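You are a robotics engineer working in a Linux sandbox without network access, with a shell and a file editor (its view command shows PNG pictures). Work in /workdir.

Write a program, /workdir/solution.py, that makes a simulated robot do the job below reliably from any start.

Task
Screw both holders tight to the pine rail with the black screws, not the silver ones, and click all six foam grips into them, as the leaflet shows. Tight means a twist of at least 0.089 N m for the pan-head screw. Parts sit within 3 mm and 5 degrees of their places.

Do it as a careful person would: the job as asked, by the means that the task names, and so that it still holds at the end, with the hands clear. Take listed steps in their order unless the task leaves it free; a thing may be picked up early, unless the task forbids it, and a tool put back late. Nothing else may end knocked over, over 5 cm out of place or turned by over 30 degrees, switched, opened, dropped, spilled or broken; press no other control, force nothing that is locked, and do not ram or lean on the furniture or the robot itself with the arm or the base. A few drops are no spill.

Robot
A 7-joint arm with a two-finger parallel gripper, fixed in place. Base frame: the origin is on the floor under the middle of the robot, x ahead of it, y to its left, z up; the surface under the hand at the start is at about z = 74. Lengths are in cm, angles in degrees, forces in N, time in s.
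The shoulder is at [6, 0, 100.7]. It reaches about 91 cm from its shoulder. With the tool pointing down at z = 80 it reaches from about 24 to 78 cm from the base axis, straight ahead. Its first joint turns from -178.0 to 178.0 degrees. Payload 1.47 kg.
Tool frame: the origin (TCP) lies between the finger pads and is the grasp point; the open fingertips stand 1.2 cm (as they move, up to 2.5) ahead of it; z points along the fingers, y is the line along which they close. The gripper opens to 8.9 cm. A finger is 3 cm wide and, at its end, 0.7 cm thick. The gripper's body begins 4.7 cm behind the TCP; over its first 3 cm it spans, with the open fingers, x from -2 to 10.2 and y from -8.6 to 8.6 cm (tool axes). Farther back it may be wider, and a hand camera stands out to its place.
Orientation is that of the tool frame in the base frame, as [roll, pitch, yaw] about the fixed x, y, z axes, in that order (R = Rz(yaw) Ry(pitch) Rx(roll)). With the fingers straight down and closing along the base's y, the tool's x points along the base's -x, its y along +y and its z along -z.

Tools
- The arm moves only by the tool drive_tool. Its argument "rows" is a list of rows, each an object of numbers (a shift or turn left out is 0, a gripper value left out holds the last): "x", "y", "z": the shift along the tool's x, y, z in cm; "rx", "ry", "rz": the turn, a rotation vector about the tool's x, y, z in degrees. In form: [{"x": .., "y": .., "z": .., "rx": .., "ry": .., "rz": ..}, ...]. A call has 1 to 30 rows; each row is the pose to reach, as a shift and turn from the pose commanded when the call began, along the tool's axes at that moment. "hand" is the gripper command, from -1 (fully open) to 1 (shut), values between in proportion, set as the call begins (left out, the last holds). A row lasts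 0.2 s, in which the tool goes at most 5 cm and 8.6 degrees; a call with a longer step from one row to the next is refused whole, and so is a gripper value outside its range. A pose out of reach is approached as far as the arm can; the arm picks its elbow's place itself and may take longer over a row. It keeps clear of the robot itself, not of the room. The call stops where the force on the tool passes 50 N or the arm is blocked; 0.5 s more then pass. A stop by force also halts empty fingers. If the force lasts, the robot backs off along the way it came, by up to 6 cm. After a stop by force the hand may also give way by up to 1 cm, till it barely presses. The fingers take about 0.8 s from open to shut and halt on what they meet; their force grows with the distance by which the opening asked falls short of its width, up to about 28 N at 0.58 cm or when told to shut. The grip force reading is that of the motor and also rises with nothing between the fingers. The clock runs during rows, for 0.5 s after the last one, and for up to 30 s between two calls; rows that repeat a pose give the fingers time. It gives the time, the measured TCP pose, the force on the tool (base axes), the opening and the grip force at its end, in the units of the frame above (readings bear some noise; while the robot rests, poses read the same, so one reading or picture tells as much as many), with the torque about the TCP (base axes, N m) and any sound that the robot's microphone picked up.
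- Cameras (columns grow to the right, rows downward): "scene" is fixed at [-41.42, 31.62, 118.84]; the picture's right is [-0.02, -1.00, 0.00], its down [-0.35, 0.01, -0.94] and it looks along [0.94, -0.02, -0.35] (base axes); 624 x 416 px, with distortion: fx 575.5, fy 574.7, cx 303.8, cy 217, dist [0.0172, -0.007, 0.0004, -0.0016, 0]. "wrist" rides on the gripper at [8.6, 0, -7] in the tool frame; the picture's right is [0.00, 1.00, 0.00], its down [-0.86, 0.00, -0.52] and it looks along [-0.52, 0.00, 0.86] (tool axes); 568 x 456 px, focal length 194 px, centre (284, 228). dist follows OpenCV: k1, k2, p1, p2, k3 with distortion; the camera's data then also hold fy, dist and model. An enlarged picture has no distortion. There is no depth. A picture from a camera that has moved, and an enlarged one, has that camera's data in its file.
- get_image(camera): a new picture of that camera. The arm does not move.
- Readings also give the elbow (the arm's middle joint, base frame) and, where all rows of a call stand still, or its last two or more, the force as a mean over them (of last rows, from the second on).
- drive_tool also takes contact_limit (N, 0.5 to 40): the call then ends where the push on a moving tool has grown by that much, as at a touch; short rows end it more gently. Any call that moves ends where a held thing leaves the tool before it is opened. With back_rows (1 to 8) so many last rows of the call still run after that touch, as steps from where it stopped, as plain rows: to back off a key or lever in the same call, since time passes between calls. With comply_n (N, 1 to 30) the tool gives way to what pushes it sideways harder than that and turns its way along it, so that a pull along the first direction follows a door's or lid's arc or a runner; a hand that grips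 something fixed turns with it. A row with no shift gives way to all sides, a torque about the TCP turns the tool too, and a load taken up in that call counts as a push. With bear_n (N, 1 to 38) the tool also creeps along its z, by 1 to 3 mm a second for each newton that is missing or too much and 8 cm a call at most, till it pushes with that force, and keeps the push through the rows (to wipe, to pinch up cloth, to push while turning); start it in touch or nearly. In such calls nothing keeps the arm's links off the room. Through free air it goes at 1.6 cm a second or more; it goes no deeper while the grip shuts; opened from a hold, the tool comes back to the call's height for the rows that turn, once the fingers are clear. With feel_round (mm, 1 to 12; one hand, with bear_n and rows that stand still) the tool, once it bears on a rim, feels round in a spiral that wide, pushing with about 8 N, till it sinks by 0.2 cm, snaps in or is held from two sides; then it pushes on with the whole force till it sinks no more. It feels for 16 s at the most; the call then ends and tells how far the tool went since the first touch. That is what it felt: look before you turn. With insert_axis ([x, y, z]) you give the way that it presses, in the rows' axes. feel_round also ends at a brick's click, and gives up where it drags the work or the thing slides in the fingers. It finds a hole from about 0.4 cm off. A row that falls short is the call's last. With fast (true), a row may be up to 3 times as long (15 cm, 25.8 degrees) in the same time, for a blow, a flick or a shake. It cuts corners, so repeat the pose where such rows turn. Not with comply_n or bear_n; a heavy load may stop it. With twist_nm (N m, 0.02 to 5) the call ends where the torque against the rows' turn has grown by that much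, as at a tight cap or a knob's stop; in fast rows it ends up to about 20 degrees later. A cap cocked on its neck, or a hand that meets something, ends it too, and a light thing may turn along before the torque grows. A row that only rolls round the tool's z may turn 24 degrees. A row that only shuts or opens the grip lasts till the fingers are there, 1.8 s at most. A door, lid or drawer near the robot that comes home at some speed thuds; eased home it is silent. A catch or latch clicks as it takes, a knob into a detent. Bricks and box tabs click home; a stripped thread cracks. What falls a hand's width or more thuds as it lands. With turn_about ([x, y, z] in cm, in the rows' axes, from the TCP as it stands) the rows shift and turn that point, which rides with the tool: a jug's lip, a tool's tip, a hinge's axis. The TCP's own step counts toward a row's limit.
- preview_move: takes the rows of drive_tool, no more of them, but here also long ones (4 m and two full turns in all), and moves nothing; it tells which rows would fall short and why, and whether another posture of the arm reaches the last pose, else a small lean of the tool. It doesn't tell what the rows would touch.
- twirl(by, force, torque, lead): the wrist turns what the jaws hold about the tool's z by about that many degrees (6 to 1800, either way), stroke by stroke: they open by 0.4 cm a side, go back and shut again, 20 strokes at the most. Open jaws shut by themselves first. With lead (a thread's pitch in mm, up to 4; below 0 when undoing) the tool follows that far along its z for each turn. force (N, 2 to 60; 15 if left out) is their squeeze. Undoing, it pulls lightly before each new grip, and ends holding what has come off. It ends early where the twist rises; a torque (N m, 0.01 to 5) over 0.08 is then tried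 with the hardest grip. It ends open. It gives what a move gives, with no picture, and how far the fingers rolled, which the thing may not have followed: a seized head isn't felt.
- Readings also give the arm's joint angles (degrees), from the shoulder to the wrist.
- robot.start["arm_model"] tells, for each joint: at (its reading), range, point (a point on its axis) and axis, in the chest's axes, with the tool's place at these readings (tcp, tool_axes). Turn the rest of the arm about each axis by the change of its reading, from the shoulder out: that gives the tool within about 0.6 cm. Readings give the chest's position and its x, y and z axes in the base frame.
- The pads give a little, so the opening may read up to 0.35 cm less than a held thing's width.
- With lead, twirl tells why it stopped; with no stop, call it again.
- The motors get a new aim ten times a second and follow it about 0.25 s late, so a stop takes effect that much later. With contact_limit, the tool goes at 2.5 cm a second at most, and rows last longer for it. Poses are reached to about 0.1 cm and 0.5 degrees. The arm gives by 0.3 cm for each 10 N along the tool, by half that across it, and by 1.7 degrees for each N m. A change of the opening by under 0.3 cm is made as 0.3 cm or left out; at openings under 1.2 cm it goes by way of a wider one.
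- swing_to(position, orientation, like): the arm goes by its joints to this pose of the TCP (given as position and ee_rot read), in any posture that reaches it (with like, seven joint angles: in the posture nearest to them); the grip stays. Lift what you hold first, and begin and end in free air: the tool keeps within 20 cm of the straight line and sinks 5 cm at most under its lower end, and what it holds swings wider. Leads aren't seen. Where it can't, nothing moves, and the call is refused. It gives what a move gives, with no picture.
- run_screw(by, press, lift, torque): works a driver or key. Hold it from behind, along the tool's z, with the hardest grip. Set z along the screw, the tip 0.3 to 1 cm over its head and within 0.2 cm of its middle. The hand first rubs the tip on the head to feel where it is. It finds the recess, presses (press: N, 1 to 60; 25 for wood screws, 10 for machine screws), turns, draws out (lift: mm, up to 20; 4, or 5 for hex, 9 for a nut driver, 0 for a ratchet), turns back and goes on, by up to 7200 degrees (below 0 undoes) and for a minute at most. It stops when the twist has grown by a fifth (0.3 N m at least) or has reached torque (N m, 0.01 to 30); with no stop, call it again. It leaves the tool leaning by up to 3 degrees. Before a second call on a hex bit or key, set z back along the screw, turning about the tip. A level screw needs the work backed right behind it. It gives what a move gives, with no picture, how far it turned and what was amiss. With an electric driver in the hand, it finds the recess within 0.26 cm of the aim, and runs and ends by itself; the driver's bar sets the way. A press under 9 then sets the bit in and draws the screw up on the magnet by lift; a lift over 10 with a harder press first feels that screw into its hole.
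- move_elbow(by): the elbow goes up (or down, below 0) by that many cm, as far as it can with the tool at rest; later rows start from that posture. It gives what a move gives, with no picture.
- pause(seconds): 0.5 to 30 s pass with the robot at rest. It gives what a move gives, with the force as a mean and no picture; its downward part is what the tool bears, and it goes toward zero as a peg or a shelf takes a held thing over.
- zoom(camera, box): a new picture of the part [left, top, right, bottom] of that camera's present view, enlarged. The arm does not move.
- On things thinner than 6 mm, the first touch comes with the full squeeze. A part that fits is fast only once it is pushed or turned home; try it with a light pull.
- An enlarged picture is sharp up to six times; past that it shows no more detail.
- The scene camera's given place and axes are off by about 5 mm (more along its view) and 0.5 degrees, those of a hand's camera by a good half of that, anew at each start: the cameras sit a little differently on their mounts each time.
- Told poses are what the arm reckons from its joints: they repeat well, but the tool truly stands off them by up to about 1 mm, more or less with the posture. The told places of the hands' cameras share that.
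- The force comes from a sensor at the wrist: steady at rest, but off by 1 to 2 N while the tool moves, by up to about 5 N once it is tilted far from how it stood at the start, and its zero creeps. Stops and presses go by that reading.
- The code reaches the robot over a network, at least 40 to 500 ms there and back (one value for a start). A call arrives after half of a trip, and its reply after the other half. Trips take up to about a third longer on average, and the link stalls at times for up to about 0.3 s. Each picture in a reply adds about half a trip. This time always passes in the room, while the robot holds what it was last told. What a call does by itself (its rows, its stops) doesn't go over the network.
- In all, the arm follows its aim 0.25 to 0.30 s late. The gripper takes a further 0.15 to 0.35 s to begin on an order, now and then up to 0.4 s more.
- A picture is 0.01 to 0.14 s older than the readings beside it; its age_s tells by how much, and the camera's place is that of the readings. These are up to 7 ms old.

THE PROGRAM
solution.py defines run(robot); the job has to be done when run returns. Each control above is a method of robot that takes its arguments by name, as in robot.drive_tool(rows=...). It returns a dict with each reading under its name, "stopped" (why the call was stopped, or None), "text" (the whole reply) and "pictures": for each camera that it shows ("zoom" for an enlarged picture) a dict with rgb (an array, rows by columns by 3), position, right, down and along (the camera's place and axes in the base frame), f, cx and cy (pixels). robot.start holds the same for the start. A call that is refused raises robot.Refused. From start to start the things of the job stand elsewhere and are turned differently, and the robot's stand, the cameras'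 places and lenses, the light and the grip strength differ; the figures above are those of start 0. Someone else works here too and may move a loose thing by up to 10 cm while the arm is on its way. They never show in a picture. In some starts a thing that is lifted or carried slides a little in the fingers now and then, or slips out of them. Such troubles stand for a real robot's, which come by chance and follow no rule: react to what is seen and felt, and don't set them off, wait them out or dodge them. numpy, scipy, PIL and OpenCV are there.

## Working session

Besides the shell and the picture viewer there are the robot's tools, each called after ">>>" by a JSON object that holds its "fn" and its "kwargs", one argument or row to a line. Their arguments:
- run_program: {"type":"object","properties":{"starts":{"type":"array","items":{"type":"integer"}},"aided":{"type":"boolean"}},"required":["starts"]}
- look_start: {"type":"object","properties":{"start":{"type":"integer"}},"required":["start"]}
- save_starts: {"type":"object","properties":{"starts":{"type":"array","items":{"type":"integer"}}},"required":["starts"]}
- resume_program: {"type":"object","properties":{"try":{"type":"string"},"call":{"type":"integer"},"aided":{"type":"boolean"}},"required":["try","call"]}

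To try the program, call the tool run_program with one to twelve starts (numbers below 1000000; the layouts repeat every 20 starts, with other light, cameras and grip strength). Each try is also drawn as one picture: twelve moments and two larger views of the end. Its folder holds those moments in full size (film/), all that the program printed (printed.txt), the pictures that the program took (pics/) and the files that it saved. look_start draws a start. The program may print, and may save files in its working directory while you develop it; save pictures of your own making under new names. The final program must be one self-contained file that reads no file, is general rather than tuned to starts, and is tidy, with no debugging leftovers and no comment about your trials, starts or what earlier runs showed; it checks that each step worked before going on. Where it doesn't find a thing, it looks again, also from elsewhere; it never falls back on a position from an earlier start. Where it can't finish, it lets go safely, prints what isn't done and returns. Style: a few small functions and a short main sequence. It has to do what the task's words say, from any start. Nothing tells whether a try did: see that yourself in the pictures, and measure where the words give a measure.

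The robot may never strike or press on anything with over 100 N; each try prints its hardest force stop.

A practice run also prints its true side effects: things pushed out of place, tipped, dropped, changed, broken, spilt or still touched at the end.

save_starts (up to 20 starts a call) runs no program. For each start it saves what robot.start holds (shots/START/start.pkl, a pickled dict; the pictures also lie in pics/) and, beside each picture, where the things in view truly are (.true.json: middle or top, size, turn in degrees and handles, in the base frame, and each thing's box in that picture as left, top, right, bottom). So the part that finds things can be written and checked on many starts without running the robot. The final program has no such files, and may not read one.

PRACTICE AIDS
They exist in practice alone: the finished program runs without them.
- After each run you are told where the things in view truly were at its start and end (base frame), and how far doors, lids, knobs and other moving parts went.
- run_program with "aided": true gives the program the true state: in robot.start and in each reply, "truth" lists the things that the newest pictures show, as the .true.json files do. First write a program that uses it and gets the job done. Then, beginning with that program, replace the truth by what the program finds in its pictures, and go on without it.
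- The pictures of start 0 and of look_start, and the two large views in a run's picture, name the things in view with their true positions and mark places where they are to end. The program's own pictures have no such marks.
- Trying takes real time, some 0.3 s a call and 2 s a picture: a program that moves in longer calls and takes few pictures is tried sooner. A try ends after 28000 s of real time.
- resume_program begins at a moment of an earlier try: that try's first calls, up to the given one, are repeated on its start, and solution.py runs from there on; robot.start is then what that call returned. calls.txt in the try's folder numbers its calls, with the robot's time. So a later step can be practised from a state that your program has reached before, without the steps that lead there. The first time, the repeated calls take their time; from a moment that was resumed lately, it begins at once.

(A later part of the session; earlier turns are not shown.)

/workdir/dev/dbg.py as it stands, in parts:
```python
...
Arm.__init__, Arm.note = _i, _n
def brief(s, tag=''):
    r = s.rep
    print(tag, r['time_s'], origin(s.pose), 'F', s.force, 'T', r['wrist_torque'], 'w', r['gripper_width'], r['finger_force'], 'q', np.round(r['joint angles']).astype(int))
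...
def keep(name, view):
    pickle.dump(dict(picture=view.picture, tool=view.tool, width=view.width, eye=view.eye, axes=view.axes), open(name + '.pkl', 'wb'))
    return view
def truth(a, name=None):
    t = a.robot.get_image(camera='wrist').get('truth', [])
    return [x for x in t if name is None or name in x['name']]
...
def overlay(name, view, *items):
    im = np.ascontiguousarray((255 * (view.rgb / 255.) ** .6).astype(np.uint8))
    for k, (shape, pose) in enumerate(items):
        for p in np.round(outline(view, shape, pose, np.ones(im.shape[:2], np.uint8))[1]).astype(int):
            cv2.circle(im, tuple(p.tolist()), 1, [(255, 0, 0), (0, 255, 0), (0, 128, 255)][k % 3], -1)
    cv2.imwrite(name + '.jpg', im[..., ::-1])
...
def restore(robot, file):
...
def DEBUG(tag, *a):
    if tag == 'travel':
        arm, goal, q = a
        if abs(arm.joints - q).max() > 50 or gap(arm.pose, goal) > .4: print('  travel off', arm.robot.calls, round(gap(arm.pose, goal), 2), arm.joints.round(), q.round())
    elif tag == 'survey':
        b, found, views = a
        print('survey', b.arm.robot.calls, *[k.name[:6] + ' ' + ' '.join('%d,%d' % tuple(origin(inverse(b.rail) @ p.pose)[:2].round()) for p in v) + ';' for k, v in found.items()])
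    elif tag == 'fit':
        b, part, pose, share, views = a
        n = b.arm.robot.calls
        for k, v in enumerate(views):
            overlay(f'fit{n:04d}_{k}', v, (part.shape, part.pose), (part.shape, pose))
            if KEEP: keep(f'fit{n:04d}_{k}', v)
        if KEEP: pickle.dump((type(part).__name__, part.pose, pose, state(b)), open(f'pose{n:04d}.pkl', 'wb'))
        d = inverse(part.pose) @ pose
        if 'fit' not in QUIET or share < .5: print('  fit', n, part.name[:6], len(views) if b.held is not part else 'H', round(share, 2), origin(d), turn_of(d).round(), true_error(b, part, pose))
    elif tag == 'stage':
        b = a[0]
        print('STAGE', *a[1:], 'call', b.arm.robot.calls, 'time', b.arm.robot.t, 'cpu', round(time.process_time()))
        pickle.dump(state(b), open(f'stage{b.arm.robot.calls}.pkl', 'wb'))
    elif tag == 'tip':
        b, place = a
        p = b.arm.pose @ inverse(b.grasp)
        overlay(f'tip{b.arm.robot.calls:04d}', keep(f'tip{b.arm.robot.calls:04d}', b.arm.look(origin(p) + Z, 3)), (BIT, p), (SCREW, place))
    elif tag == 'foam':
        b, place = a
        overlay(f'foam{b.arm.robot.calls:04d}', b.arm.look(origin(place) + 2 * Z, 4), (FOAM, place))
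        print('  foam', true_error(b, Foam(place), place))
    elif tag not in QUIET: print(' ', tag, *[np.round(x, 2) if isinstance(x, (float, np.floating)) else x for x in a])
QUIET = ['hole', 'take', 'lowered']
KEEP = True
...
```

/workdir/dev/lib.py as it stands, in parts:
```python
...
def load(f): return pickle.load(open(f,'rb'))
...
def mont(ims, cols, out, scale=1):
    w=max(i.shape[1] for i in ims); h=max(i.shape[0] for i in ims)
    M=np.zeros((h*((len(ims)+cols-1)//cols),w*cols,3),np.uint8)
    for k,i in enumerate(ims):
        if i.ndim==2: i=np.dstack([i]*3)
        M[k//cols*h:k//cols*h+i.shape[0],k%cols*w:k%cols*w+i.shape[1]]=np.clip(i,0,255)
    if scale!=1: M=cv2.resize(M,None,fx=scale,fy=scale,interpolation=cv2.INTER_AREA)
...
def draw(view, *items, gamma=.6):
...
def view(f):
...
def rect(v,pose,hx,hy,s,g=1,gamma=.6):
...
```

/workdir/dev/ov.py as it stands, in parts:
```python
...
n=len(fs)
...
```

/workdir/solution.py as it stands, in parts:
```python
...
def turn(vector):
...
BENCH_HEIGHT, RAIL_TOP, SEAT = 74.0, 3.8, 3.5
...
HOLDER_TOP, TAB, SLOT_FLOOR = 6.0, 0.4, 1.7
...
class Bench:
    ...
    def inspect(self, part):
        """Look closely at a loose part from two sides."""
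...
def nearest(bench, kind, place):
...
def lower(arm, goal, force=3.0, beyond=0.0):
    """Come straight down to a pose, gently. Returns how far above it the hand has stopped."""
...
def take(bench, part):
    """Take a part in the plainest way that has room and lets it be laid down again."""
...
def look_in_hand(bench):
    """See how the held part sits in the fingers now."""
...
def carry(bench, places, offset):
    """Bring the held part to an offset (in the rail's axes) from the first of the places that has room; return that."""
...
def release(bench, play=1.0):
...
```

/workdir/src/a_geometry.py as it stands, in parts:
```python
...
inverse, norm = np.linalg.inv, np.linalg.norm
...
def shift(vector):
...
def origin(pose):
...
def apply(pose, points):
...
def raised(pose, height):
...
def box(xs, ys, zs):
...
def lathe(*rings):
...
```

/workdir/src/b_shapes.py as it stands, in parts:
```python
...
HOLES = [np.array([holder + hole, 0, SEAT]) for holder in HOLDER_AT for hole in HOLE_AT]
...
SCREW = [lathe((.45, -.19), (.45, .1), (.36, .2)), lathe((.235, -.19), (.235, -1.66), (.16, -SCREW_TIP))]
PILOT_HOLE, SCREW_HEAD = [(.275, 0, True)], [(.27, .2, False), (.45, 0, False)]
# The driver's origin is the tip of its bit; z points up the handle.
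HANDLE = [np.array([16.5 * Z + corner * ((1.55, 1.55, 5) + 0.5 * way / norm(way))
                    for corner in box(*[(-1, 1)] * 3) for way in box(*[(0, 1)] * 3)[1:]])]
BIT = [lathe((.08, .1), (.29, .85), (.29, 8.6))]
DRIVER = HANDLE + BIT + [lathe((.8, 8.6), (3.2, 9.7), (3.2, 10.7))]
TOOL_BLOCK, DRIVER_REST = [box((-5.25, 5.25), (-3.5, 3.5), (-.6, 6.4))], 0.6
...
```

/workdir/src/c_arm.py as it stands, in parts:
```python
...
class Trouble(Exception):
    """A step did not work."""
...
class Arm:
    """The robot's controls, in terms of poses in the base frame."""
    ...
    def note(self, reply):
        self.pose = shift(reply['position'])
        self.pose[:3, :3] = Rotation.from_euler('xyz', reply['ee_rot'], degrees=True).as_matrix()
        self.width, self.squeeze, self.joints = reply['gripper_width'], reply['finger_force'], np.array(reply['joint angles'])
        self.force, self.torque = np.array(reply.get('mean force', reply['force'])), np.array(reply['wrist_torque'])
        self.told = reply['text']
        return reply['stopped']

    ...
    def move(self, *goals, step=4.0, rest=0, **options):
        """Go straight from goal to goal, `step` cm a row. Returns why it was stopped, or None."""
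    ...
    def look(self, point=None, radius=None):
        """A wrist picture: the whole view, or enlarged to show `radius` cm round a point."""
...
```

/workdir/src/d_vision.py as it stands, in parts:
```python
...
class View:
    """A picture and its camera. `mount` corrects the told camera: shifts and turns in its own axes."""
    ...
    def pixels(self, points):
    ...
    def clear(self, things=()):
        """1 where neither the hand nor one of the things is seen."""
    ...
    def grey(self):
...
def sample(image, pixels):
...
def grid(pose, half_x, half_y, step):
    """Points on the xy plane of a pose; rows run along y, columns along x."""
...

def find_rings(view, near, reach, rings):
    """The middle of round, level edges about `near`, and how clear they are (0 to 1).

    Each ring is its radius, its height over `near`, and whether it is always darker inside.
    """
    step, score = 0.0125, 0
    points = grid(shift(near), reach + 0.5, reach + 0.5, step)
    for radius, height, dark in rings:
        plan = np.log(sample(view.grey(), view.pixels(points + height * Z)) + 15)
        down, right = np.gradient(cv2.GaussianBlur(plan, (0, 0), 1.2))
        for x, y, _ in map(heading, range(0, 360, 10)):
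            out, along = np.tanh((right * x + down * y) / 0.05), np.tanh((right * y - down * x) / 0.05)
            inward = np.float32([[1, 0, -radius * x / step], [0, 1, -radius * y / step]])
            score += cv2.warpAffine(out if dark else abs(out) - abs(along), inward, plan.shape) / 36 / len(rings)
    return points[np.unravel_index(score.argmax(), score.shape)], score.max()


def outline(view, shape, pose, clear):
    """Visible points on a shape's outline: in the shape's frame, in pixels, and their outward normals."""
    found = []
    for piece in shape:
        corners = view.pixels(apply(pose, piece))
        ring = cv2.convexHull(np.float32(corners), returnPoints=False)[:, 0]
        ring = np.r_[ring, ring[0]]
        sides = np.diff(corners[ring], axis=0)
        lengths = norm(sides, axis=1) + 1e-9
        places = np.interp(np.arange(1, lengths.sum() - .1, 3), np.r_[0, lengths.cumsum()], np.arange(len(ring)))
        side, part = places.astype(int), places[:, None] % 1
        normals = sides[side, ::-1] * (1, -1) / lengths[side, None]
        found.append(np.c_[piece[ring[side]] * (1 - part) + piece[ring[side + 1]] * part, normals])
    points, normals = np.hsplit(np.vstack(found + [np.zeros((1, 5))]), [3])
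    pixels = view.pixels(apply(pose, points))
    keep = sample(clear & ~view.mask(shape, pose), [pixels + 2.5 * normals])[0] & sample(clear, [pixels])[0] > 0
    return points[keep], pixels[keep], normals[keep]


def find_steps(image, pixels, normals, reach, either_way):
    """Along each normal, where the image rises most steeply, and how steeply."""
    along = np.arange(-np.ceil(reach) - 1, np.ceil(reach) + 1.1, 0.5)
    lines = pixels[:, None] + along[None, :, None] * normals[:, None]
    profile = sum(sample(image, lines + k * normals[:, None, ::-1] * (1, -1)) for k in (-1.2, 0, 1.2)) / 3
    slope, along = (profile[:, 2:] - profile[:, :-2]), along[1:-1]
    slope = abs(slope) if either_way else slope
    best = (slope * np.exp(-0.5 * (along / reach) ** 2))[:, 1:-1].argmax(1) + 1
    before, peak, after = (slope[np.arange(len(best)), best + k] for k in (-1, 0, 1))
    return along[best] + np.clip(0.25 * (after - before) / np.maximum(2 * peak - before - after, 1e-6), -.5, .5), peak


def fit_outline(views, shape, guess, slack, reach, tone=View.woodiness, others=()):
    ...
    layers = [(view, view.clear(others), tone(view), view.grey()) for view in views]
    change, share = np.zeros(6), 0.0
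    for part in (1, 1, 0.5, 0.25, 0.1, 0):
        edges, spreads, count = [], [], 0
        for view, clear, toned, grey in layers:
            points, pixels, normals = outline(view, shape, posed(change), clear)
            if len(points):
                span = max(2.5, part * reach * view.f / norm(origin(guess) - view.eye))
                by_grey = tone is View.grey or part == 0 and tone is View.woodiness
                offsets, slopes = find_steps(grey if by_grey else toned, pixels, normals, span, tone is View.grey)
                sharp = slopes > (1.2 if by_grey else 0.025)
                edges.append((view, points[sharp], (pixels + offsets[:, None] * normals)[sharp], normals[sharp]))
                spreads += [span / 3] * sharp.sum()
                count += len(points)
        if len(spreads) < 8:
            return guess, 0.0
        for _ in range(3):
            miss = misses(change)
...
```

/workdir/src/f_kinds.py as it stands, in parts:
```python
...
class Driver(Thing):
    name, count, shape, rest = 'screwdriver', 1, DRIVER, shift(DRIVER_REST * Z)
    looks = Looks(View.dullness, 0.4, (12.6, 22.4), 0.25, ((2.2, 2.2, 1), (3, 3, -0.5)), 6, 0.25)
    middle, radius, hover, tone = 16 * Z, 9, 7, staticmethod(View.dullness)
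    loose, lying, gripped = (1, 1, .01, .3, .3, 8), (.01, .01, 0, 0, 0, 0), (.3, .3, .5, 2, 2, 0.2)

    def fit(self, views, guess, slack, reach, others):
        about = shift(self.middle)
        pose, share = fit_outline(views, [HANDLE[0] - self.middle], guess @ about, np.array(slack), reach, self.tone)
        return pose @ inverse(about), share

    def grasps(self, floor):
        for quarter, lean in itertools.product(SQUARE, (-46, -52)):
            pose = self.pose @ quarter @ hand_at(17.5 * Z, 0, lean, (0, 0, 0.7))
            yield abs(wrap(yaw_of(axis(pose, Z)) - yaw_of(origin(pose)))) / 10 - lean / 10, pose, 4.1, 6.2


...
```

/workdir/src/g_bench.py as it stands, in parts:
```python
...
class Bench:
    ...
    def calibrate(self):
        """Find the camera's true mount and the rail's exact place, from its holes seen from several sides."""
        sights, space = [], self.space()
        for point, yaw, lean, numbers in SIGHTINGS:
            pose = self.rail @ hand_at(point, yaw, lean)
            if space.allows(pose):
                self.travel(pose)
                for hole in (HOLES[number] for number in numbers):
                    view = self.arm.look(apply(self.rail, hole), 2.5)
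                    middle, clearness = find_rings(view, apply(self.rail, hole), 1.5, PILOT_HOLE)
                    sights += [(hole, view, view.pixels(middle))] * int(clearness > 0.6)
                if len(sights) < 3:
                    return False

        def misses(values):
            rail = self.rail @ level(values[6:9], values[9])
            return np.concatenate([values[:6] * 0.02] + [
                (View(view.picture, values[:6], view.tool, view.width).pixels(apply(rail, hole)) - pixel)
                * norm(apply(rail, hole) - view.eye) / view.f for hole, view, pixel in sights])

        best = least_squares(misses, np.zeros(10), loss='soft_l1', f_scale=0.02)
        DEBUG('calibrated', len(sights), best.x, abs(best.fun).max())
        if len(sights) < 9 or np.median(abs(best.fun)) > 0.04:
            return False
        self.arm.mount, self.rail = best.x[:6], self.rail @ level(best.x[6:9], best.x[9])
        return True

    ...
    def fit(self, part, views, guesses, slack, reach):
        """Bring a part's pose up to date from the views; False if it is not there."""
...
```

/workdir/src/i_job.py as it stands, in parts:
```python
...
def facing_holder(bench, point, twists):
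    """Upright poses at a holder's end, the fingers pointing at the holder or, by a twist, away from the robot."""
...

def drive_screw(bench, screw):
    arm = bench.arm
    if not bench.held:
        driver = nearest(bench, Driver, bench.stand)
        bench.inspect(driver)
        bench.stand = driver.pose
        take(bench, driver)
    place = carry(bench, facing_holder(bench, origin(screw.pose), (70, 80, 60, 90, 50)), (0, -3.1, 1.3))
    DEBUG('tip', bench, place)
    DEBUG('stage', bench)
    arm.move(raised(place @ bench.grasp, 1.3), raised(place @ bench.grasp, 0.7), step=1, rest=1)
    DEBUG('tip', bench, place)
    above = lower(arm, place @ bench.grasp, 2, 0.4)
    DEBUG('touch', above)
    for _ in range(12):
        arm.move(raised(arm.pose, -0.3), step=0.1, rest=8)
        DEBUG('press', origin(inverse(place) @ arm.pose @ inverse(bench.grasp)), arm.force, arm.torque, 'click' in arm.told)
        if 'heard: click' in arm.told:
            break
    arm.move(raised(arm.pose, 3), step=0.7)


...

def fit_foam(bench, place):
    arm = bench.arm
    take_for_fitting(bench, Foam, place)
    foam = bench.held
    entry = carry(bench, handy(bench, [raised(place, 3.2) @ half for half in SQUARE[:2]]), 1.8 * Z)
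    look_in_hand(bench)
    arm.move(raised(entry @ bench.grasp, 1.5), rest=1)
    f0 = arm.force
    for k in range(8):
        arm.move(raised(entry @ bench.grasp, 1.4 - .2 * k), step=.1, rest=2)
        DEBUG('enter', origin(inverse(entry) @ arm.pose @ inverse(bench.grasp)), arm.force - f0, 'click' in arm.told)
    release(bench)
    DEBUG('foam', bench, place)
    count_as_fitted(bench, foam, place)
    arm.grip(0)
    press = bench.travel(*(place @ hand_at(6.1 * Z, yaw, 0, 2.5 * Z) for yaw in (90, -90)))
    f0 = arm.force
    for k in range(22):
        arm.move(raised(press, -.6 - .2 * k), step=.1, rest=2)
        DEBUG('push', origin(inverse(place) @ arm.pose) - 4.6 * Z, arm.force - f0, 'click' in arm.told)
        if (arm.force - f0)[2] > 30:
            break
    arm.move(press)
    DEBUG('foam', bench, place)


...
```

View /workdir/tmp/a.png

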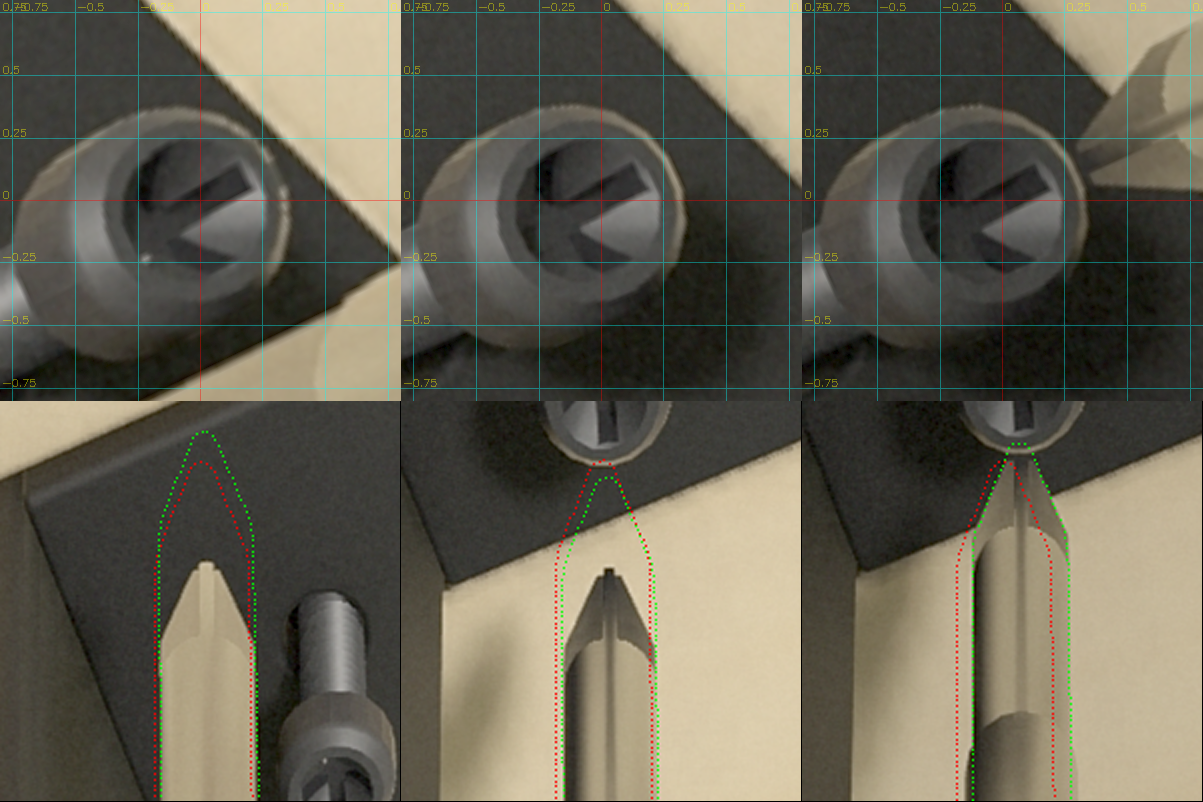

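```bash
cd /workdir && python - <<'E'
s=open('src/d_vision.py').read()
a=s.index('def find_rings'); b=s.index('def outline')
s=s[:a]+s[b:]
b=s.index('def find_steps')
s=s[:b]+'''def slide_outline(view, pieces, pose, reach, dark=False):
    """The level shift, within `reach`, that lays the pieces' outlines on edges, and how well it does (up to 1)."""
    shifts, scores = np.float32(grid(np.eye(4), reach, reach, 0.02)), []
    slopes = np.dstack(np.gradient(np.log(view.grey() + 15))[::-1]) / 0.05
    for piece in pieces:
        points, _, normals = outline(view, [piece], pose, view.clear())
        for point, (x, y) in zip(apply(pose, points), normals):
            out, along = np.tanh(sample(slopes, view.pixels(point + shifts)) @ [[x, y], [y, -x]]).transpose(2, 0, 1)
            scores.append(out if dark else abs(out) - abs(along))
    score = sum(scores, 0 * shifts[..., 0]) / max(len(scores), 12)
    return shifts[np.unravel_index(score.argmax(), score.shape)], score.max()


'''+s[b:]
s=s.replace("def find_steps(image, pixels, normals, reach, either_way):","def find_steps(image, pixels, normals, reach):").replace("    slope = abs(slope) if either_way else slope\n","")
s=s.replace("by_grey = tone is View.grey or part == 0 and tone is View.woodiness","by_grey = part == 0 and tone is View.woodiness").replace(", span, tone is View.grey)",", span)")
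open('src/d_vision.py','w').write(s)
s=open('src/g_bench.py').read()
s=s.replace("""middle, clearness = find_rings(view, apply(self.rail, hole), 1.5, PILOT_HOLE)
                    sights += [(hole, view, view.pixels(middle))] * int(clearness > 0.6)""","""off, match = slide_outline(view, PILOT_HOLE, self.rail @ shift(hole), 1.6, dark=True)
                    sights += [(hole, view, view.pixels(apply(self.rail, hole) + off))] * int(match > 0.6)""")
open('src/g_bench.py','w').write(s)
s=open('src/b_shapes.py').read()
s=s.replace("[(.275, 0, True)], [(.27, .2, False), (.45, 0, False)]","[lathe((.278, 0))], [lathe((.29, .2)), lathe((.365, .2))]")
s=s.replace("BIT = [lathe((.08, .1), (.29, .85), (.29, 8.6))]","BIT = [lathe((.09, .12), (.285, .8), (.285, 1.5))]")
s=s.replace("DRIVER = HANDLE + BIT + [lathe(","DRIVER = HANDLE + BIT + [lathe((.33, 1.5), (.33, 8.6)), lathe(")
open('src/b_shapes.py','w').write(s)
E
cat > tmp/t.py <<'E'
exec(open('/workdir/dev/lib.py').read())
st=load('/workdir/runs/021_start1/stage355.pkl'); S=st['fitted'][2][1]['pose']
G=load('/workdir/runs/024_start1/stage21.pkl')['d']['grasp']
ims=[];ims2=[]
for f in ['023_start1/tip0021','023_start1/tip0023','024_start1/tip0050']:
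    v=view('/workdir/runs/'+f+'.pkl'); t=time.time()
    p,q=slide_outline(v,SCREW_HEAD,S,.4); print(p,q,slide_outline(v,SCREW_HEAD,raised(S,-1.19),.25))
    ims.append(rect(v,shift(origin(S)+p+.2*Z),.6,.6,200,.25))
    D=v.tool@inverse(G)
    p,q=slide_outline(v,BIT,D,2); T=shift(p)@D; print(origin(inverse(D)@T),q,time.time()-t)
    c=v.pixels(origin(T)).astype(int); ims.append(cv2.resize(draw(v,(BIT,D),(BIT,T))[c[1]-30:c[1]+90,c[0]-60:c[0]+60],None,fx=2,fy=2,interpolation=cv2.INTER_CUBIC))
mont(ims+ims2,6,'tmp/a.png')
for s in (0,6,9,13):
    m,R=load(f's2/{s}/fit.pkl'); o=[]
    for f in sorted(glob.glob(f's2/{s}/cal*')):
        d=load(f); v=View(d['picture'],m,d['tool'],d['width']); p,q=slide_outline(v,PILOT_HOLE,R@shift(HOLES[int(f[-5])]),1.6,True); o.append((norm(p),q))
    print(np.array(o).T)
E
python tmp/t.py
```

```text
[-0.12  0.    0.  ] 0.47002056693632654 (array([-0.24, -0.14,  0.  ], dtype=float32), np.float64(0.07888550889925744))
[-0.03  0.56  0.  ] 0.563933061036848 0.19711780548095703
[-0.14  0.02  0.  ] 0.5341748455780316 (array([-0.22, -0.1 ,  0.  ], dtype=float32), np.float64(0.1818175899954419))
[-0.05  0.6   0.  ] 0.45933215330306765 0.17920613288879395
[-0.12 -0.02  0.  ] 0.5037759401826633 (array([-0.24, -0.24,  0.  ], dtype=float32), np.float64(0.16073993196971964))
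[-0.11 -0.04  0.  ] 0.43006863474787926 0.18463778495788574
[[0.06 0.02 0.03 0.04 0.04 0.   0.  ]
 [1.   1.   1.   0.99 1.   1.   0.99]]
[[0.03 0.   0.   0.03 0.02 0.03 0.02 0.   0.   0.02 0.   0.04 0.02 0.02]
 [1.   1.   1.   1.   1.   1.   0.99 1.   1.   1.   1.   1.   1.   1.  ]]
[[0.02 0.   0.   0.02 0.02 0.02 0.   0.   0.   0.02 0.   0.   0.   0.02]
 [1.   1.   1.   1.   1.   1.   1.   1.   1.   1.   1.   1.   1.   1.  ]]
[[0.02 0.03 0.   0.02 0.03 0.03 0.02 0.04 0.03 0.03 0.04 0.04 0.04 0.03]
 [1.   1.   1.   1.   1.   1.   1.   1.   1.   1.   1.   1.   1.   1.  ]]
```

View /workdir/tmp/a.png

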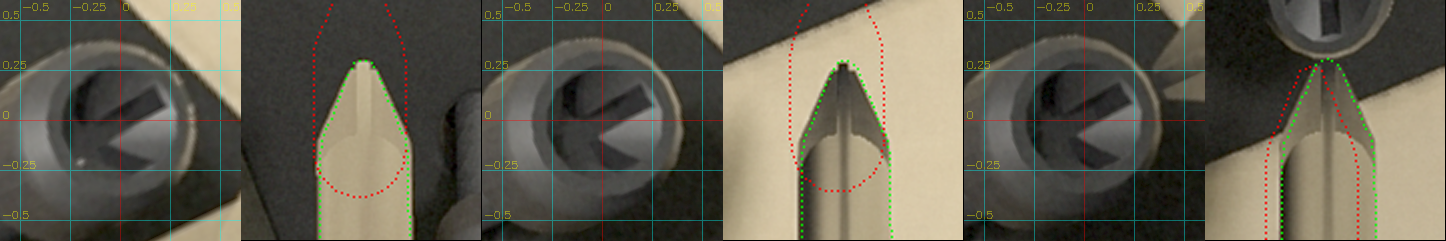

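```bash
cd /workdir && python - <<'E'
s=open('src/i_job.py').read()
a=s.index('def drive_screw'); b=s.index('def fit_foam')
s=s[:a]+'''def find_tip(bench):
    """See where the tip of the held screwdriver is, and take that as a tilt in the fingers."""
    arm, driver = bench.arm, bench.held
    look_in_hand(bench)
    off, match = slide_outline(arm.look(origin(driver.pose), 3), BIT, driver.pose, 1.8)
    DEBUG('slide', bench, BIT, driver.pose, off, match)
    if match < 0.25:
        raise Trouble('the tip of the screwdriver is not in sight')
    lever = origin(driver.pose) - origin(arm.pose)
    tilt = turn(np.degrees(np.cross(lever, off) / (lever @ lever)))
    bench.grasp = inverse(shift(origin(driver.pose) + off) @ tilt @ shift(-origin(driver.pose)) @ driver.pose) @ arm.pose


def find_head(bench, pose):
    """Where the head of a screw is that should stand at this pose."""
    off, match = slide_outline(bench.arm.look(origin(pose), 2), SCREW_HEAD, pose, 0.35)
    DEBUG('slide', bench, SCREW_HEAD, pose, off, match)
    if match < 0.25:
        raise Trouble('a screw does not stand as it should')
    return shift(off) @ pose


def drive_screw(bench, screw):
    arm = bench.arm
    if not bench.held:
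        driver = nearest(bench, Driver, bench.stand)
        bench.inspect(driver)
        bench.stand = driver.pose
        take(bench, driver)
    place = carry(bench, facing_holder(bench, origin(screw.pose), (70, 80, 60, 90, 50)), 1.3 * Z)
    find_tip(bench)
    place[:3, 3] = origin(find_head(bench, screw.pose))
    aim = place @ bench.grasp
    arm.move(raised(aim, 1), rest=2)
    free = arm.force[2]
    above = lower(arm, aim, 2, 0.4)
    DEBUG('touch', above, origin(inverse(place) @ arm.pose @ inverse(bench.grasp)), arm.force[2] - free)
    for _ in range(14):
        arm.move(raised(aim, above - 0.3), step=0.1, rest=8)
        above = arm.pose[2, 3] - aim[2, 3]
        DEBUG('press', origin(inverse(place) @ arm.pose @ inverse(bench.grasp)), arm.force[2] - free, arm.torque)
        if 'click' in arm.heard or arm.force[2] - free > 20:
            break
    arm.move(raised(aim, 1.3), step=0.5, rest=1)
    screw.pose = find_head(bench, raised(screw.pose, -1.19))


def put_driver_back(bench):
    place = carry(bench, [bench.stand], 8 * Z)
    find_tip(bench)
    bench.arm.move(raised(place @ bench.grasp, 7.5), rest=1)
    above = lower(bench.arm, place @ bench.grasp, 4, 0.1)
    DEBUG('back', above)
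    release(bench, 2)


'''+s[b:]
open('src/i_job.py','w').write(s)
s=open('src/c_arm.py').read()
s=s.replace("self.told = reply['text']","self.heard = ''.join(line for line in reply['text'].splitlines() if line.startswith('heard'))")
open('src/c_arm.py','w').write(s)
E
sed -i "s/'click' in arm.told/arm.heard/" src/i_job.py; sed -i 's/(.3, .3, .5, 2, 2, 0.2)/(.02, .02, .5, .1, .1, 0)/' src/f_kinds.py
python - <<'E'
s=open('/workdir/dev/dbg.py').read()
s=s.replace("    elif tag == 'foam':","""    elif tag == 'slide':
        b, shape, pose, off, match = a
        n = b.arm.robot.calls; name = ('tip' if shape is BIT else 'head') + f'{n:04d}'
        overlay(name, b.arm.last, (shape, pose), (shape, shift(off) @ pose))
        if KEEP: keep(name, b.arm.last); pickle.dump(pose, open('p' + name + '.pkl', 'wb'))
        if 'slide' not in QUIET or match < .33 or norm(off) > .25: print(' ', name, off[:2], round(match, 2))
    elif tag == 'foam':""")
s=s.replace("def brief(","""_look = Arm.look
def _l(s, *a):
    s.last = _look(s, *a)
    return s.last
Arm.look = _l
def brief(""")
open('/workdir/dev/dbg.py','w').write(s)
E
cat > tmp/e1.py <<'E'
def run(robot):
    b = restore(robot, '/workdir/runs/021_start1/stage355.pkl'); a = b.arm
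    for screw in b.fitted[2:]:
        drive_screw(b, screw)
    put_driver_back(b)
    DEBUG('stage', b)
    fit_foam(b, b.rail @ shift((-16.7, 0, SEAT + SLOT_FLOOR + 2.1)))
E
cat src/*.py dev/dbg.py tmp/e1.py > solution.py
```

```text
(no output)
```

>>> {"fn": "resume_program", "kwargs": {
  "try": "021_start1",
  "call": 355,
  "aided": true
}}

```text
start 1: the program crashed; ended at 626 s after 36 calls; force stops 0; side effects: hr tools power is still touched; picture: runs/025_start1/film.png
truly, at the start (base frame, cm): three-slot holder middle [26.2, 31.8, 77.0], turned -53.0 degrees; three-slot holder middle [39.4, 31.9, 77.0], turned 129.0 degrees; foam grip middle [11.0, 62.4, 75.3], turned 130.0 degrees; foam grip middle [31.0, 66.1, 75.3], turned 146.0 degrees; foam grip middle [51.7, 49.0, 75.3], turned 110.0 degrees; foam grip middle [37.4, 60.7, 75.3], turned -138.0 degrees; foam grip middle [25.5, 71.4, 75.3], turned -171.0 degrees; foam grip middle [23.8, 61.9, 75.3], turned 165.0 degrees; pan-head screw middle [54.4, 7.6, 74.4], turned -102.0 degrees; boxed screw middle [14.3, 46.5, 74.7], turned 85.0 degrees; boxed screw middle [11.4, 49.1, 74.7], turned -102.0 degrees; boxed screw middle [16.2, 48.4, 74.7], turned -147.0 degrees; screw carton middle [13.6, 48.6, 74.8], turned -41.0 degrees; boxed screw middle [13.1, 50.8, 74.7], turned -88.0 degrees
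truly, at the end (base frame, cm): three-slot holder middle [60.7, 27.0, 81.0], turned -45.0 degrees; three-slot holder middle [44.5, 43.2, 82.0], turned 135.0 degrees; foam grip middle [11.0, 62.4, 75.3], turned 130.0 degrees; foam grip middle [31.0, 66.1, 75.3], turned 146.0 degrees; foam grip middle [51.7, 49.0, 75.3], turned 110.0 degrees; foam grip middle [37.4, 60.7, 75.3], turned -138.0 degrees; foam grip middle [25.5, 71.4, 75.3], turned -171.0 degrees; foam grip middle [23.8, 61.9, 75.3], turned 165.0 degrees; pan-head screw middle [54.0, 33.6, 79.4], turned -180.0 degrees; pan-head screw middle [37.8, 49.9, 79.3], turned 81.0 degrees; electric cross screwdriver middle [37.8, 49.9, 95.3], turned 25.0 degrees; way bar (green end pushed in: it drives in; red: o middle [38.0, 49.4, 90.3], slid to 0.5 (shut -0.5, open 0.5); electric cross screwdriver shaft middle [37.8, 49.9, 85.0], turned to -2290.4 degrees (shut 0.0, open 360.0); rack top rail middle [52.4, 35.2, 76.9], turned -45.0 degrees; boxed screw middle [16.2, 48.4, 74.7], turned -147.0 degrees; boxed screw middle [14.3, 46.5, 74.7], turned 85.0 degrees
truly, parts that move: way bar (green end pushed in: it drives in; red: o slides from -5 (shut) to 5 (open) mm: 5 at the start, 5 to 5 on the way, 5 at the end; electric cross screwdriver shaft turns from 0 (shut) to 360 (open) degrees: 0 at the start, -2290.4 to 0 on the way, -2290.4 at the end
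  fit 9 screwd 2 0.7 [-0.18  0.09  0.01] [0. 0. 3.] err [ 0.01 -0.06  0.02] tilt 0
  fit 13 screwd 1 0.62 [-0. -0.  0.] [-0. -0.  0.] err [ 0.01 -0.06  0.02] tilt 0
  fit 21 screwd H 0.76 [-0.02  0.    0.19] [-0.  0. -0.] err [ 0.07 -0.02  0.15] tilt 1
  tip0022 [-0.22 -0.02] 0.56
  head0023 [-0.14 -0.02] 0.57
  touch 0.35 [0.02 0.22 0.35] 1.41
  press [-0.01  0.02  0.32] 5.95 [ 0.   -0.1  -0.04]
  press [ 0.   -0.04 -0.07] 6.99 [-0.03 -0.09 -0.03]
  press [-0.   -0.07 -0.33] 6.89 [ 0.03 -0.05 -0.01]
  press [ 0.02 -0.04 -0.6 ] 7.52 [-0.01 -0.1  -0.05]
  press [-0.   -0.02 -0.9 ] 7.75 [-0.28  0.22 -0.01]
    32 heard: click
  press [-0.01 -0.01 -1.03] 9.35 [-0.27  0.02  0.32]
  head0034 [-0.32  0.32] 0.11
Traceback (most recent call last):
  File "solution.py", line 1201, in run
    drive_screw(b, screw)
    ~~~~~~~~~~~^^^^^^^^^^
  File "solution.py", line 1013, in drive_screw
    screw.pose = find_head(bench, raised(screw.pose, -1.19))
                 ~~~~~~~~~^^^^^^^^^^^^^^^^^^^^^^^^^^^^^^^^^^
  File "solution.py", line 987, in find_head
    raise Trouble('a screw does not stand as it should')
<run_path>.Trouble: a screw does not stand as it should
```

```bash
cd /workdir && cat > tmp/e1.py <<'E'
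def run(robot):
    s = pickle.load(open('/workdir/runs/025_start1/pose0021.pkl', 'rb'))[3]; pickle.dump(s, open('s.pkl', 'wb'))
    b = restore(robot, 's.pkl'); a = b.arm
    a.brief('0')
    P = a.pose; D = P @ inverse(b.grasp)
    def tr(): return [(t['centre'], t['yaw']) for t in truth(a, 'rack')]
    for k in (.1, .2, .3):
        a.move(raised(P, k), step=.1, rest=3); a.brief(f'up {k}')
    print(tr())
    for k in (1, 2, 3, 4):
        a.move(raised(D @ turn(k * Z) @ b.grasp, .3), rest=3); a.brief(f'turn {k}')
    for k in (.5, .7, 1, 1.5):
        a.move(raised(D @ turn(4 * Z) @ b.grasp, k), step=.1, rest=3); a.brief(f'up {k}')
    print(tr())
E
cat src/*.py dev/dbg.py tmp/e1.py > solution.py; tail -5 runs/025_start1/calls.txt
```

```text
387 617.1 s drive_tool
388 620.3 s drive_tool
389 623.4 s drive_tool
390 625.4 s drive_tool
391 625.6 s zoom
```

>>> {"fn": "resume_program", "kwargs": {
  "try": "025_start1",
  "call": 389,
  "aided": true
}}

```text
start 1: the program ran to its end; ended at 645 s after 15 calls; force stops 0; side effects: hr tools power is still touched; picture: runs/026_start1/film.png
truly, at the start (base frame, cm): three-slot holder middle [26.2, 31.8, 77.0], turned -53.0 degrees; three-slot holder middle [39.4, 31.9, 77.0], turned 129.0 degrees; foam grip middle [11.0, 62.4, 75.3], turned 130.0 degrees; foam grip middle [31.0, 66.1, 75.3], turned 146.0 degrees; foam grip middle [51.7, 49.0, 75.3], turned 110.0 degrees; foam grip middle [37.4, 60.7, 75.3], turned -138.0 degrees; foam grip middle [25.5, 71.4, 75.3], turned -171.0 degrees; foam grip middle [23.8, 61.9, 75.3], turned 165.0 degrees; pan-head screw middle [54.4, 7.6, 74.4], turned -102.0 degrees; boxed screw middle [14.3, 46.5, 74.7], turned 85.0 degrees; boxed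 screw middle [11.4, 49.1, 74.7], turned -102.0 degrees; boxed screw middle [16.2, 48.4, 74.7], turned -147.0 degrees; screw carton middle [13.6, 48.6, 74.8], turned -41.0 degrees; boxed screw middle [13.1, 50.8, 74.7], turned -88.0 degrees
truly, at the end (base frame, cm): three-slot holder middle [60.6, 27.0, 80.5], turned -45.0 degrees; three-slot holder middle [44.3, 43.2, 80.5], turned 135.0 degrees; foam grip middle [11.0, 62.4, 75.3], turned 130.0 degrees; foam grip middle [31.0, 66.1, 75.3], turned 146.0 degrees; foam grip middle [51.7, 49.0, 75.3], turned 110.0 degrees; foam grip middle [37.4, 60.7, 75.3], turned -138.0 degrees; foam grip middle [25.5, 71.4, 75.3], turned -171.0 degrees; foam grip middle [23.8, 61.9, 75.3], turned 165.0 degrees; pan-head screw middle [54.0, 33.6, 78.5], turned -179.0 degrees; pan-head screw middle [37.7, 49.8, 77.4], turned 81.0 degrees; electric cross screwdriver middle [37.7, 49.9, 94.9], turned 30.0 degrees; way bar (green end pushed in: it drives in; red: o middle [38.0, 49.5, 89.8], slid to 0.5 (shut -0.5, open 0.5); electric cross screwdriver shaft middle [37.8, 49.9, 84.5], turned to -2290.4 degrees (shut 0.0, open 360.0); rack top rail middle [52.4, 35.1, 75.9], turned -45.0 degrees; boxed screw middle [16.2, 48.4, 74.7], turned -147.0 degrees; boxed screw middle [14.3, 46.5, 74.7], turned 85.0 degrees
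truly, parts that move: way bar (green end pushed in: it drives in; red: o slides from -5 (shut) to 5 (open) mm: 5 at the start, 5 to 5 on the way, 5 at the end; electric cross screwdriver shaft turns from 0 (shut) to 360 (open) degrees: -2290.4 at the start, -2290.4 to -2290.4 on the way, -2290.4 at the end
0 624.4 [37.21 49.66 96.04] F [ 0.89 -0.08  5.86] T [-0.29, 0.03, 0.28] w 4.19 27.4 q [ 32   8  32 122 -74  32 -84]
up 0.1 626.2 [37.21 49.66 96.04] F [ 0.89 -0.06  5.82] T [-0.27, 0.01, 0.27] w 4.19 27.5 q [ 32   8  32 122 -74  32 -84]
up 0.2 628.1 [37.26 49.65 96.04] F [0.86 0.48 3.17] T [-0.19, 0.02, 0.26] w 4.19 27.7 q [ 32   8  32 122 -74  32 -84]
up 0.3 630.3 [37.3  49.65 96.07] F [ 1.55  1.43 -6.96] T [-0.05, -0.03, 0.27] w 4.19 27.7 q [ 32   8  32 122 -74  31 -84]
[([52.4, 35.1, 75.9], -45.0)]
turn 1 632.1 [37.22 49.66 96.47] F [ 0.86  0.96 -3.85] T [-0.07, 0.08, -0.06] w 4.19 27.6 q [ 31   7  32 122 -72  31 -85]
turn 2 633.6 [37.14 49.58 96.38] F [ 0.58  0.91 -3.73] T [-0.04, 0.03, -0.04] w 4.19 28.4 q [ 31   7  32 123 -74  29 -86]
turn 3 635.3 [37.26 49.71 96.31] F [ 0.95  0.78 -3.33] T [-0.04, 0.09, -0.03] w 4.19 28.0 q [ 31   7  32 123 -74  28 -86]
turn 4 636.8 [37.2  49.62 96.34] F [ 0.73  1.1  -3.69] T [-0.05, 0.02, -0.07] w 4.19 27.9 q [ 30   7  31 124 -75  26 -86]
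up 0.5 638.8 [37.24 49.62 96.58] F [ 0.75  1.07 -3.54] T [-0.07, 0.07, -0.06] w 4.19 27.9 q [ 30   6  32 124 -73  27 -88]
up 0.7 640.6 [37.28 49.64 96.68] F [ 1.48  0.82 -3.46] T [-0.06, 0.14, -0.01] w 4.19 27.8 q [ 30   6  32 124 -73  27 -88]
up 1 642.7 [37.14 49.59 97.07] F [ 0.73  0.9  -3.43] T [-0.06, 0.06, -0.04] w 4.19 27.9 q [ 30   6  32 124 -73  26 -88]
up 1.5 645.1 [37.3  49.59 97.52] F [ 1.03  0.86 -3.83] T [-0.03, 0.05, -0.03] w 4.19 27.6 q [ 30   5  32 124 -71  26 -90]
[([52.4, 35.1, 75.9], -45.0)]
```

```bash
cd /workdir && cat > tmp/t.py <<'E'
exec(open('/workdir/dev/lib.py').read())
d='/workdir/runs/025_start1/'
_,g,p,st=load(d+'pose0021.pkl'); _,g2,p2,st=load(d+'pose0009.pkl')
for lo in (11,11.2,11.4):
  for r in (.5,.65):
    for w in (2.0,2.05):
        HANDLE = [np.array([(22+lo)/2 * Z + corner * ((w-r, w-r, (22-lo)/2-r) + r * way / norm(way)) for corner in box(*[(-1, 1)] * 3) for way in box(*[(0, 1)] * 3)[1:]])]
        D=Driver(g); p,q=D.fit([view(d+'fit0021_0.pkl')],g,D.gripped,.5,[])
        p3,q3=D.fit([view(d+'fit0009_0.pkl'),view(d+'fit0009_1.pkl')],g2,D.loose,1,[])
        p4,q4=D.fit([view(d+'fit0013_0.pkl')],p3,D.lying,.5,[])
        print(lo,r,w,origin(inverse(g)@p),round(q,2),origin(p3),round(q3,2),round(q4,2))
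mont([draw(view(d+'fit0021_0.pkl'),(HANDLE,g))],1,'tmp/a.png')
E
python tmp/t.py
```

```text
11 0.5 2.0 [ 0.   -0.01  0.17] 0.62 [82.57 22.5  74.61] 0.55 0.47
11 0.5 2.05 [-0.02  0.    0.19] 0.76 [82.68 22.46 74.62] 0.7 0.62
11 0.65 2.0 [ 0.01 -0.01  0.1 ] 0.48 [82.76 22.41 74.61] 0.47 0.41
11 0.65 2.05 [-0.02 -0.01  0.13] 0.84 [82.58 22.46 74.62] 0.55 0.48
11.2 0.5 2.0 [ 0.   -0.01 -0.03] 0.62 [82.51 22.5  74.61] 0.55 0.56
11.2 0.5 2.05 [-0.02  0.   -0.01] 0.76 [82.63 22.53 74.62] 0.76 0.8
11.2 0.65 2.0 [ 0.01 -0.01 -0.09] 0.43 [82.8  22.46 74.61] 0.45 0.42
11.2 0.65 2.05 [-0.02 -0.01 -0.07] 0.78 [82.5  22.44 74.61] 0.52 0.64
11.4 0.5 2.0 [ 0.   -0.01 -0.23] 0.59 [82.58 22.55 74.61] 0.43 0.46
11.4 0.5 2.05 [-0.02  0.   -0.21] 0.77 [82.61 22.52 74.61] 0.76 0.72
11.4 0.65 2.0 [ 0.01 -0.01 -0.29] 0.45 [82.85 22.5  74.61] 0.47 0.44
11.4 0.65 2.05 [-0.02 -0.01 -0.27] 0.74 [82.51 22.5  74.61] 0.42 0.5
```

View /workdir/tmp/a.png

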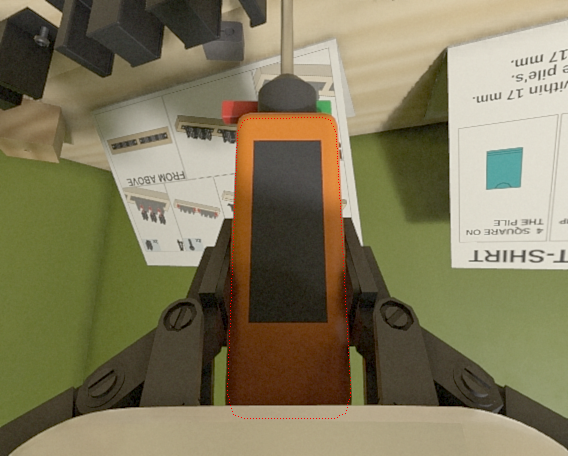

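```bash
cd /workdir && sed -i 's/16.5 \* Z + corner \* ((1.55, 1.55, 5)/16.6 * Z + corner * ((1.55, 1.55, 4.9)/' src/b_shapes.py && python - <<'E'
s=open('src/i_job.py').read()
s=s.replace("""    free = arm.force[2]
""","""    free, twist = arm.force[2], arm.torque[2]
""")
s=s.replace("""        DEBUG('press', origin(inverse(place) @ arm.pose @ inverse(bench.grasp)), arm.force[2] - free, arm.torque)
        if 'click' in arm.heard or arm.force[2] - free > 20:
            break
    arm.move(raised(aim, 1.3), step=0.5, rest=1)
""","""        if 'click' in arm.heard or arm.force[2] - free > 20:
            break
    DEBUG('press', _, origin(inverse(place) @ arm.pose @ inverse(bench.grasp)), arm.force[2] - free, arm.torque)
    for back in (1.5, 3, 4.5):
        arm.move(raised(place @ turn(back * Z) @ bench.grasp, above + 0.25), rest=3)
        if abs(arm.torque[2] - twist) < 0.08:
            break
    DEBUG('eased', back, arm.force[2] - free, arm.torque)
    arm.move(raised(arm.pose, 2.2), step=0.3, rest=1)
""")
open('src/i_job.py','w').write(s)
E
cat > tmp/e1.py <<'E'
QUIET += ['fit']
def run(robot):
    b = restore(robot, '/workdir/runs/021_start1/stage355.pkl'); a = b.arm
    for screw in b.fitted[2:]:
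        drive_screw(b, screw)
    put_driver_back(b)
    DEBUG('stage', b)
    fit_foam(b, b.rail @ shift((-16.7, 0, SEAT + SLOT_FLOOR + 2.1)))
E
cat src/*.py dev/dbg.py tmp/e1.py > solution.py
```

```text
(no output)
```

>>> {"fn": "resume_program", "kwargs": {
  "try": "021_start1",
  "call": 355,
  "aided": true
}}

```text
start 1: the program crashed; ended at 686 s after 61 calls; force stops 0; side effects: hr tools power is still touched; picture: runs/027_start1/film.png
truly, at the start (base frame, cm): three-slot holder middle [26.2, 31.8, 77.0], turned -53.0 degrees; three-slot holder middle [39.4, 31.9, 77.0], turned 129.0 degrees; foam grip middle [11.0, 62.4, 75.3], turned 130.0 degrees; foam grip middle [31.0, 66.1, 75.3], turned 146.0 degrees; foam grip middle [51.7, 49.0, 75.3], turned 110.0 degrees; foam grip middle [37.4, 60.7, 75.3], turned -138.0 degrees; foam grip middle [25.5, 71.4, 75.3], turned -171.0 degrees; foam grip middle [23.8, 61.9, 75.3], turned 165.0 degrees; pan-head screw middle [54.4, 7.6, 74.4], turned -102.0 degrees; boxed screw middle [14.3, 46.5, 74.7], turned 85.0 degrees; boxed screw middle [11.4, 49.1, 74.7], turned -102.0 degrees; boxed screw middle [16.2, 48.4, 74.7], turned -147.0 degrees; screw carton middle [13.6, 48.6, 74.8], turned -41.0 degrees; boxed screw middle [13.1, 50.8, 74.7], turned -88.0 degrees
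truly, at the end (base frame, cm): three-slot holder middle [60.5, 27.0, 80.5], turned -45.0 degrees; three-slot holder middle [44.3, 43.2, 80.5], turned 135.0 degrees; foam grip middle [11.0, 62.4, 75.3], turned 130.0 degrees; foam grip middle [31.0, 66.1, 75.3], turned 146.0 degrees; foam grip middle [51.7, 49.0, 75.3], turned 110.0 degrees; foam grip middle [37.4, 60.7, 75.3], turned -138.0 degrees; foam grip middle [25.5, 71.4, 75.3], turned -171.0 degrees; foam grip middle [23.8, 61.9, 75.3], turned 165.0 degrees; pan-head screw middle [54.0, 33.6, 78.5], turned -179.0 degrees; pan-head screw middle [50.8, 36.7, 78.5], turned -82.0 degrees; electric cross screwdriver middle [50.7, 36.0, 94.4], turned 67.0 degrees; way bar (green end pushed in: it drives in; red: o middle [51.0, 35.2, 89.4], slid to 0.5 (shut -0.5, open 0.5); electric cross screwdriver shaft middle [50.3, 34.8, 84.1], turned to -11676.4 degrees (shut 0.0, open 360.0); rack top rail middle [52.4, 35.1, 75.9], turned -45.0 degrees; leaflet middle [68.9, 52.8, 87.3], turned -44.0 degrees; tool block middle [82.7, 22.6, 77.5], turned -12.0 degrees
truly, parts that move: way bar (green end pushed in: it drives in; red: o slides from -5 (shut) to 5 (open) mm: 5 at the start, 5 to 5 on the way, 5 at the end; electric cross screwdriver shaft turns from 0 (shut) to 360 (open) degrees: 0 at the start, -11676.4 to 0 on the way, -11676.4 at the end
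  tip0023 [-0.12  0.06] 0.54
  head0024 [-0.12  0.  ] 0.57
  touch 0.04 [ 0.04 -0.07  0.04] 0.25
    34 heard: click
  press 6 [-0.02 -0.04 -1.19] 11.76 [ 0.12 -0.22  0.3 ]
    36 heard: click
  eased 4.5 3.4 [ 0.3   0.   -0.04]
  head0039 [-0.08  0.  ] 0.49
  tip0044 [0.76 1.44] 0.48
  head0045 [-0.16  0.  ] 0.49
  touch -0.34 [ 0.1  -0.07 -0.34] 0.35
  press 7 [-0.03  0.13 -1.45] 20.71 [ 0.45  0.6  -0.03]
  eased 1.5 16.42 [0.01 0.42 0.  ]
  head0059 [0.2 0.3] 0.17
Traceback (most recent call last):
  File "solution.py", line 1207, in run
    drive_screw(b, screw)
    ~~~~~~~~~~~^^^^^^^^^^
  File "solution.py", line 1018, in drive_screw
    screw.pose = find_head(bench, raised(screw.pose, -1.19))
                 ~~~~~~~~~^^^^^^^^^^^^^^^^^^^^^^^^^^^^^^^^^^
  File "solution.py", line 987, in find_head
    raise Trouble('a screw does not stand as it should')
<run_path>.Trouble: a screw does not stand as it should
```

```bash
cd /workdir && python dev/ov.py 027 4 0.6 head,tip,fit0022,fit004
```

```text
8 8
```

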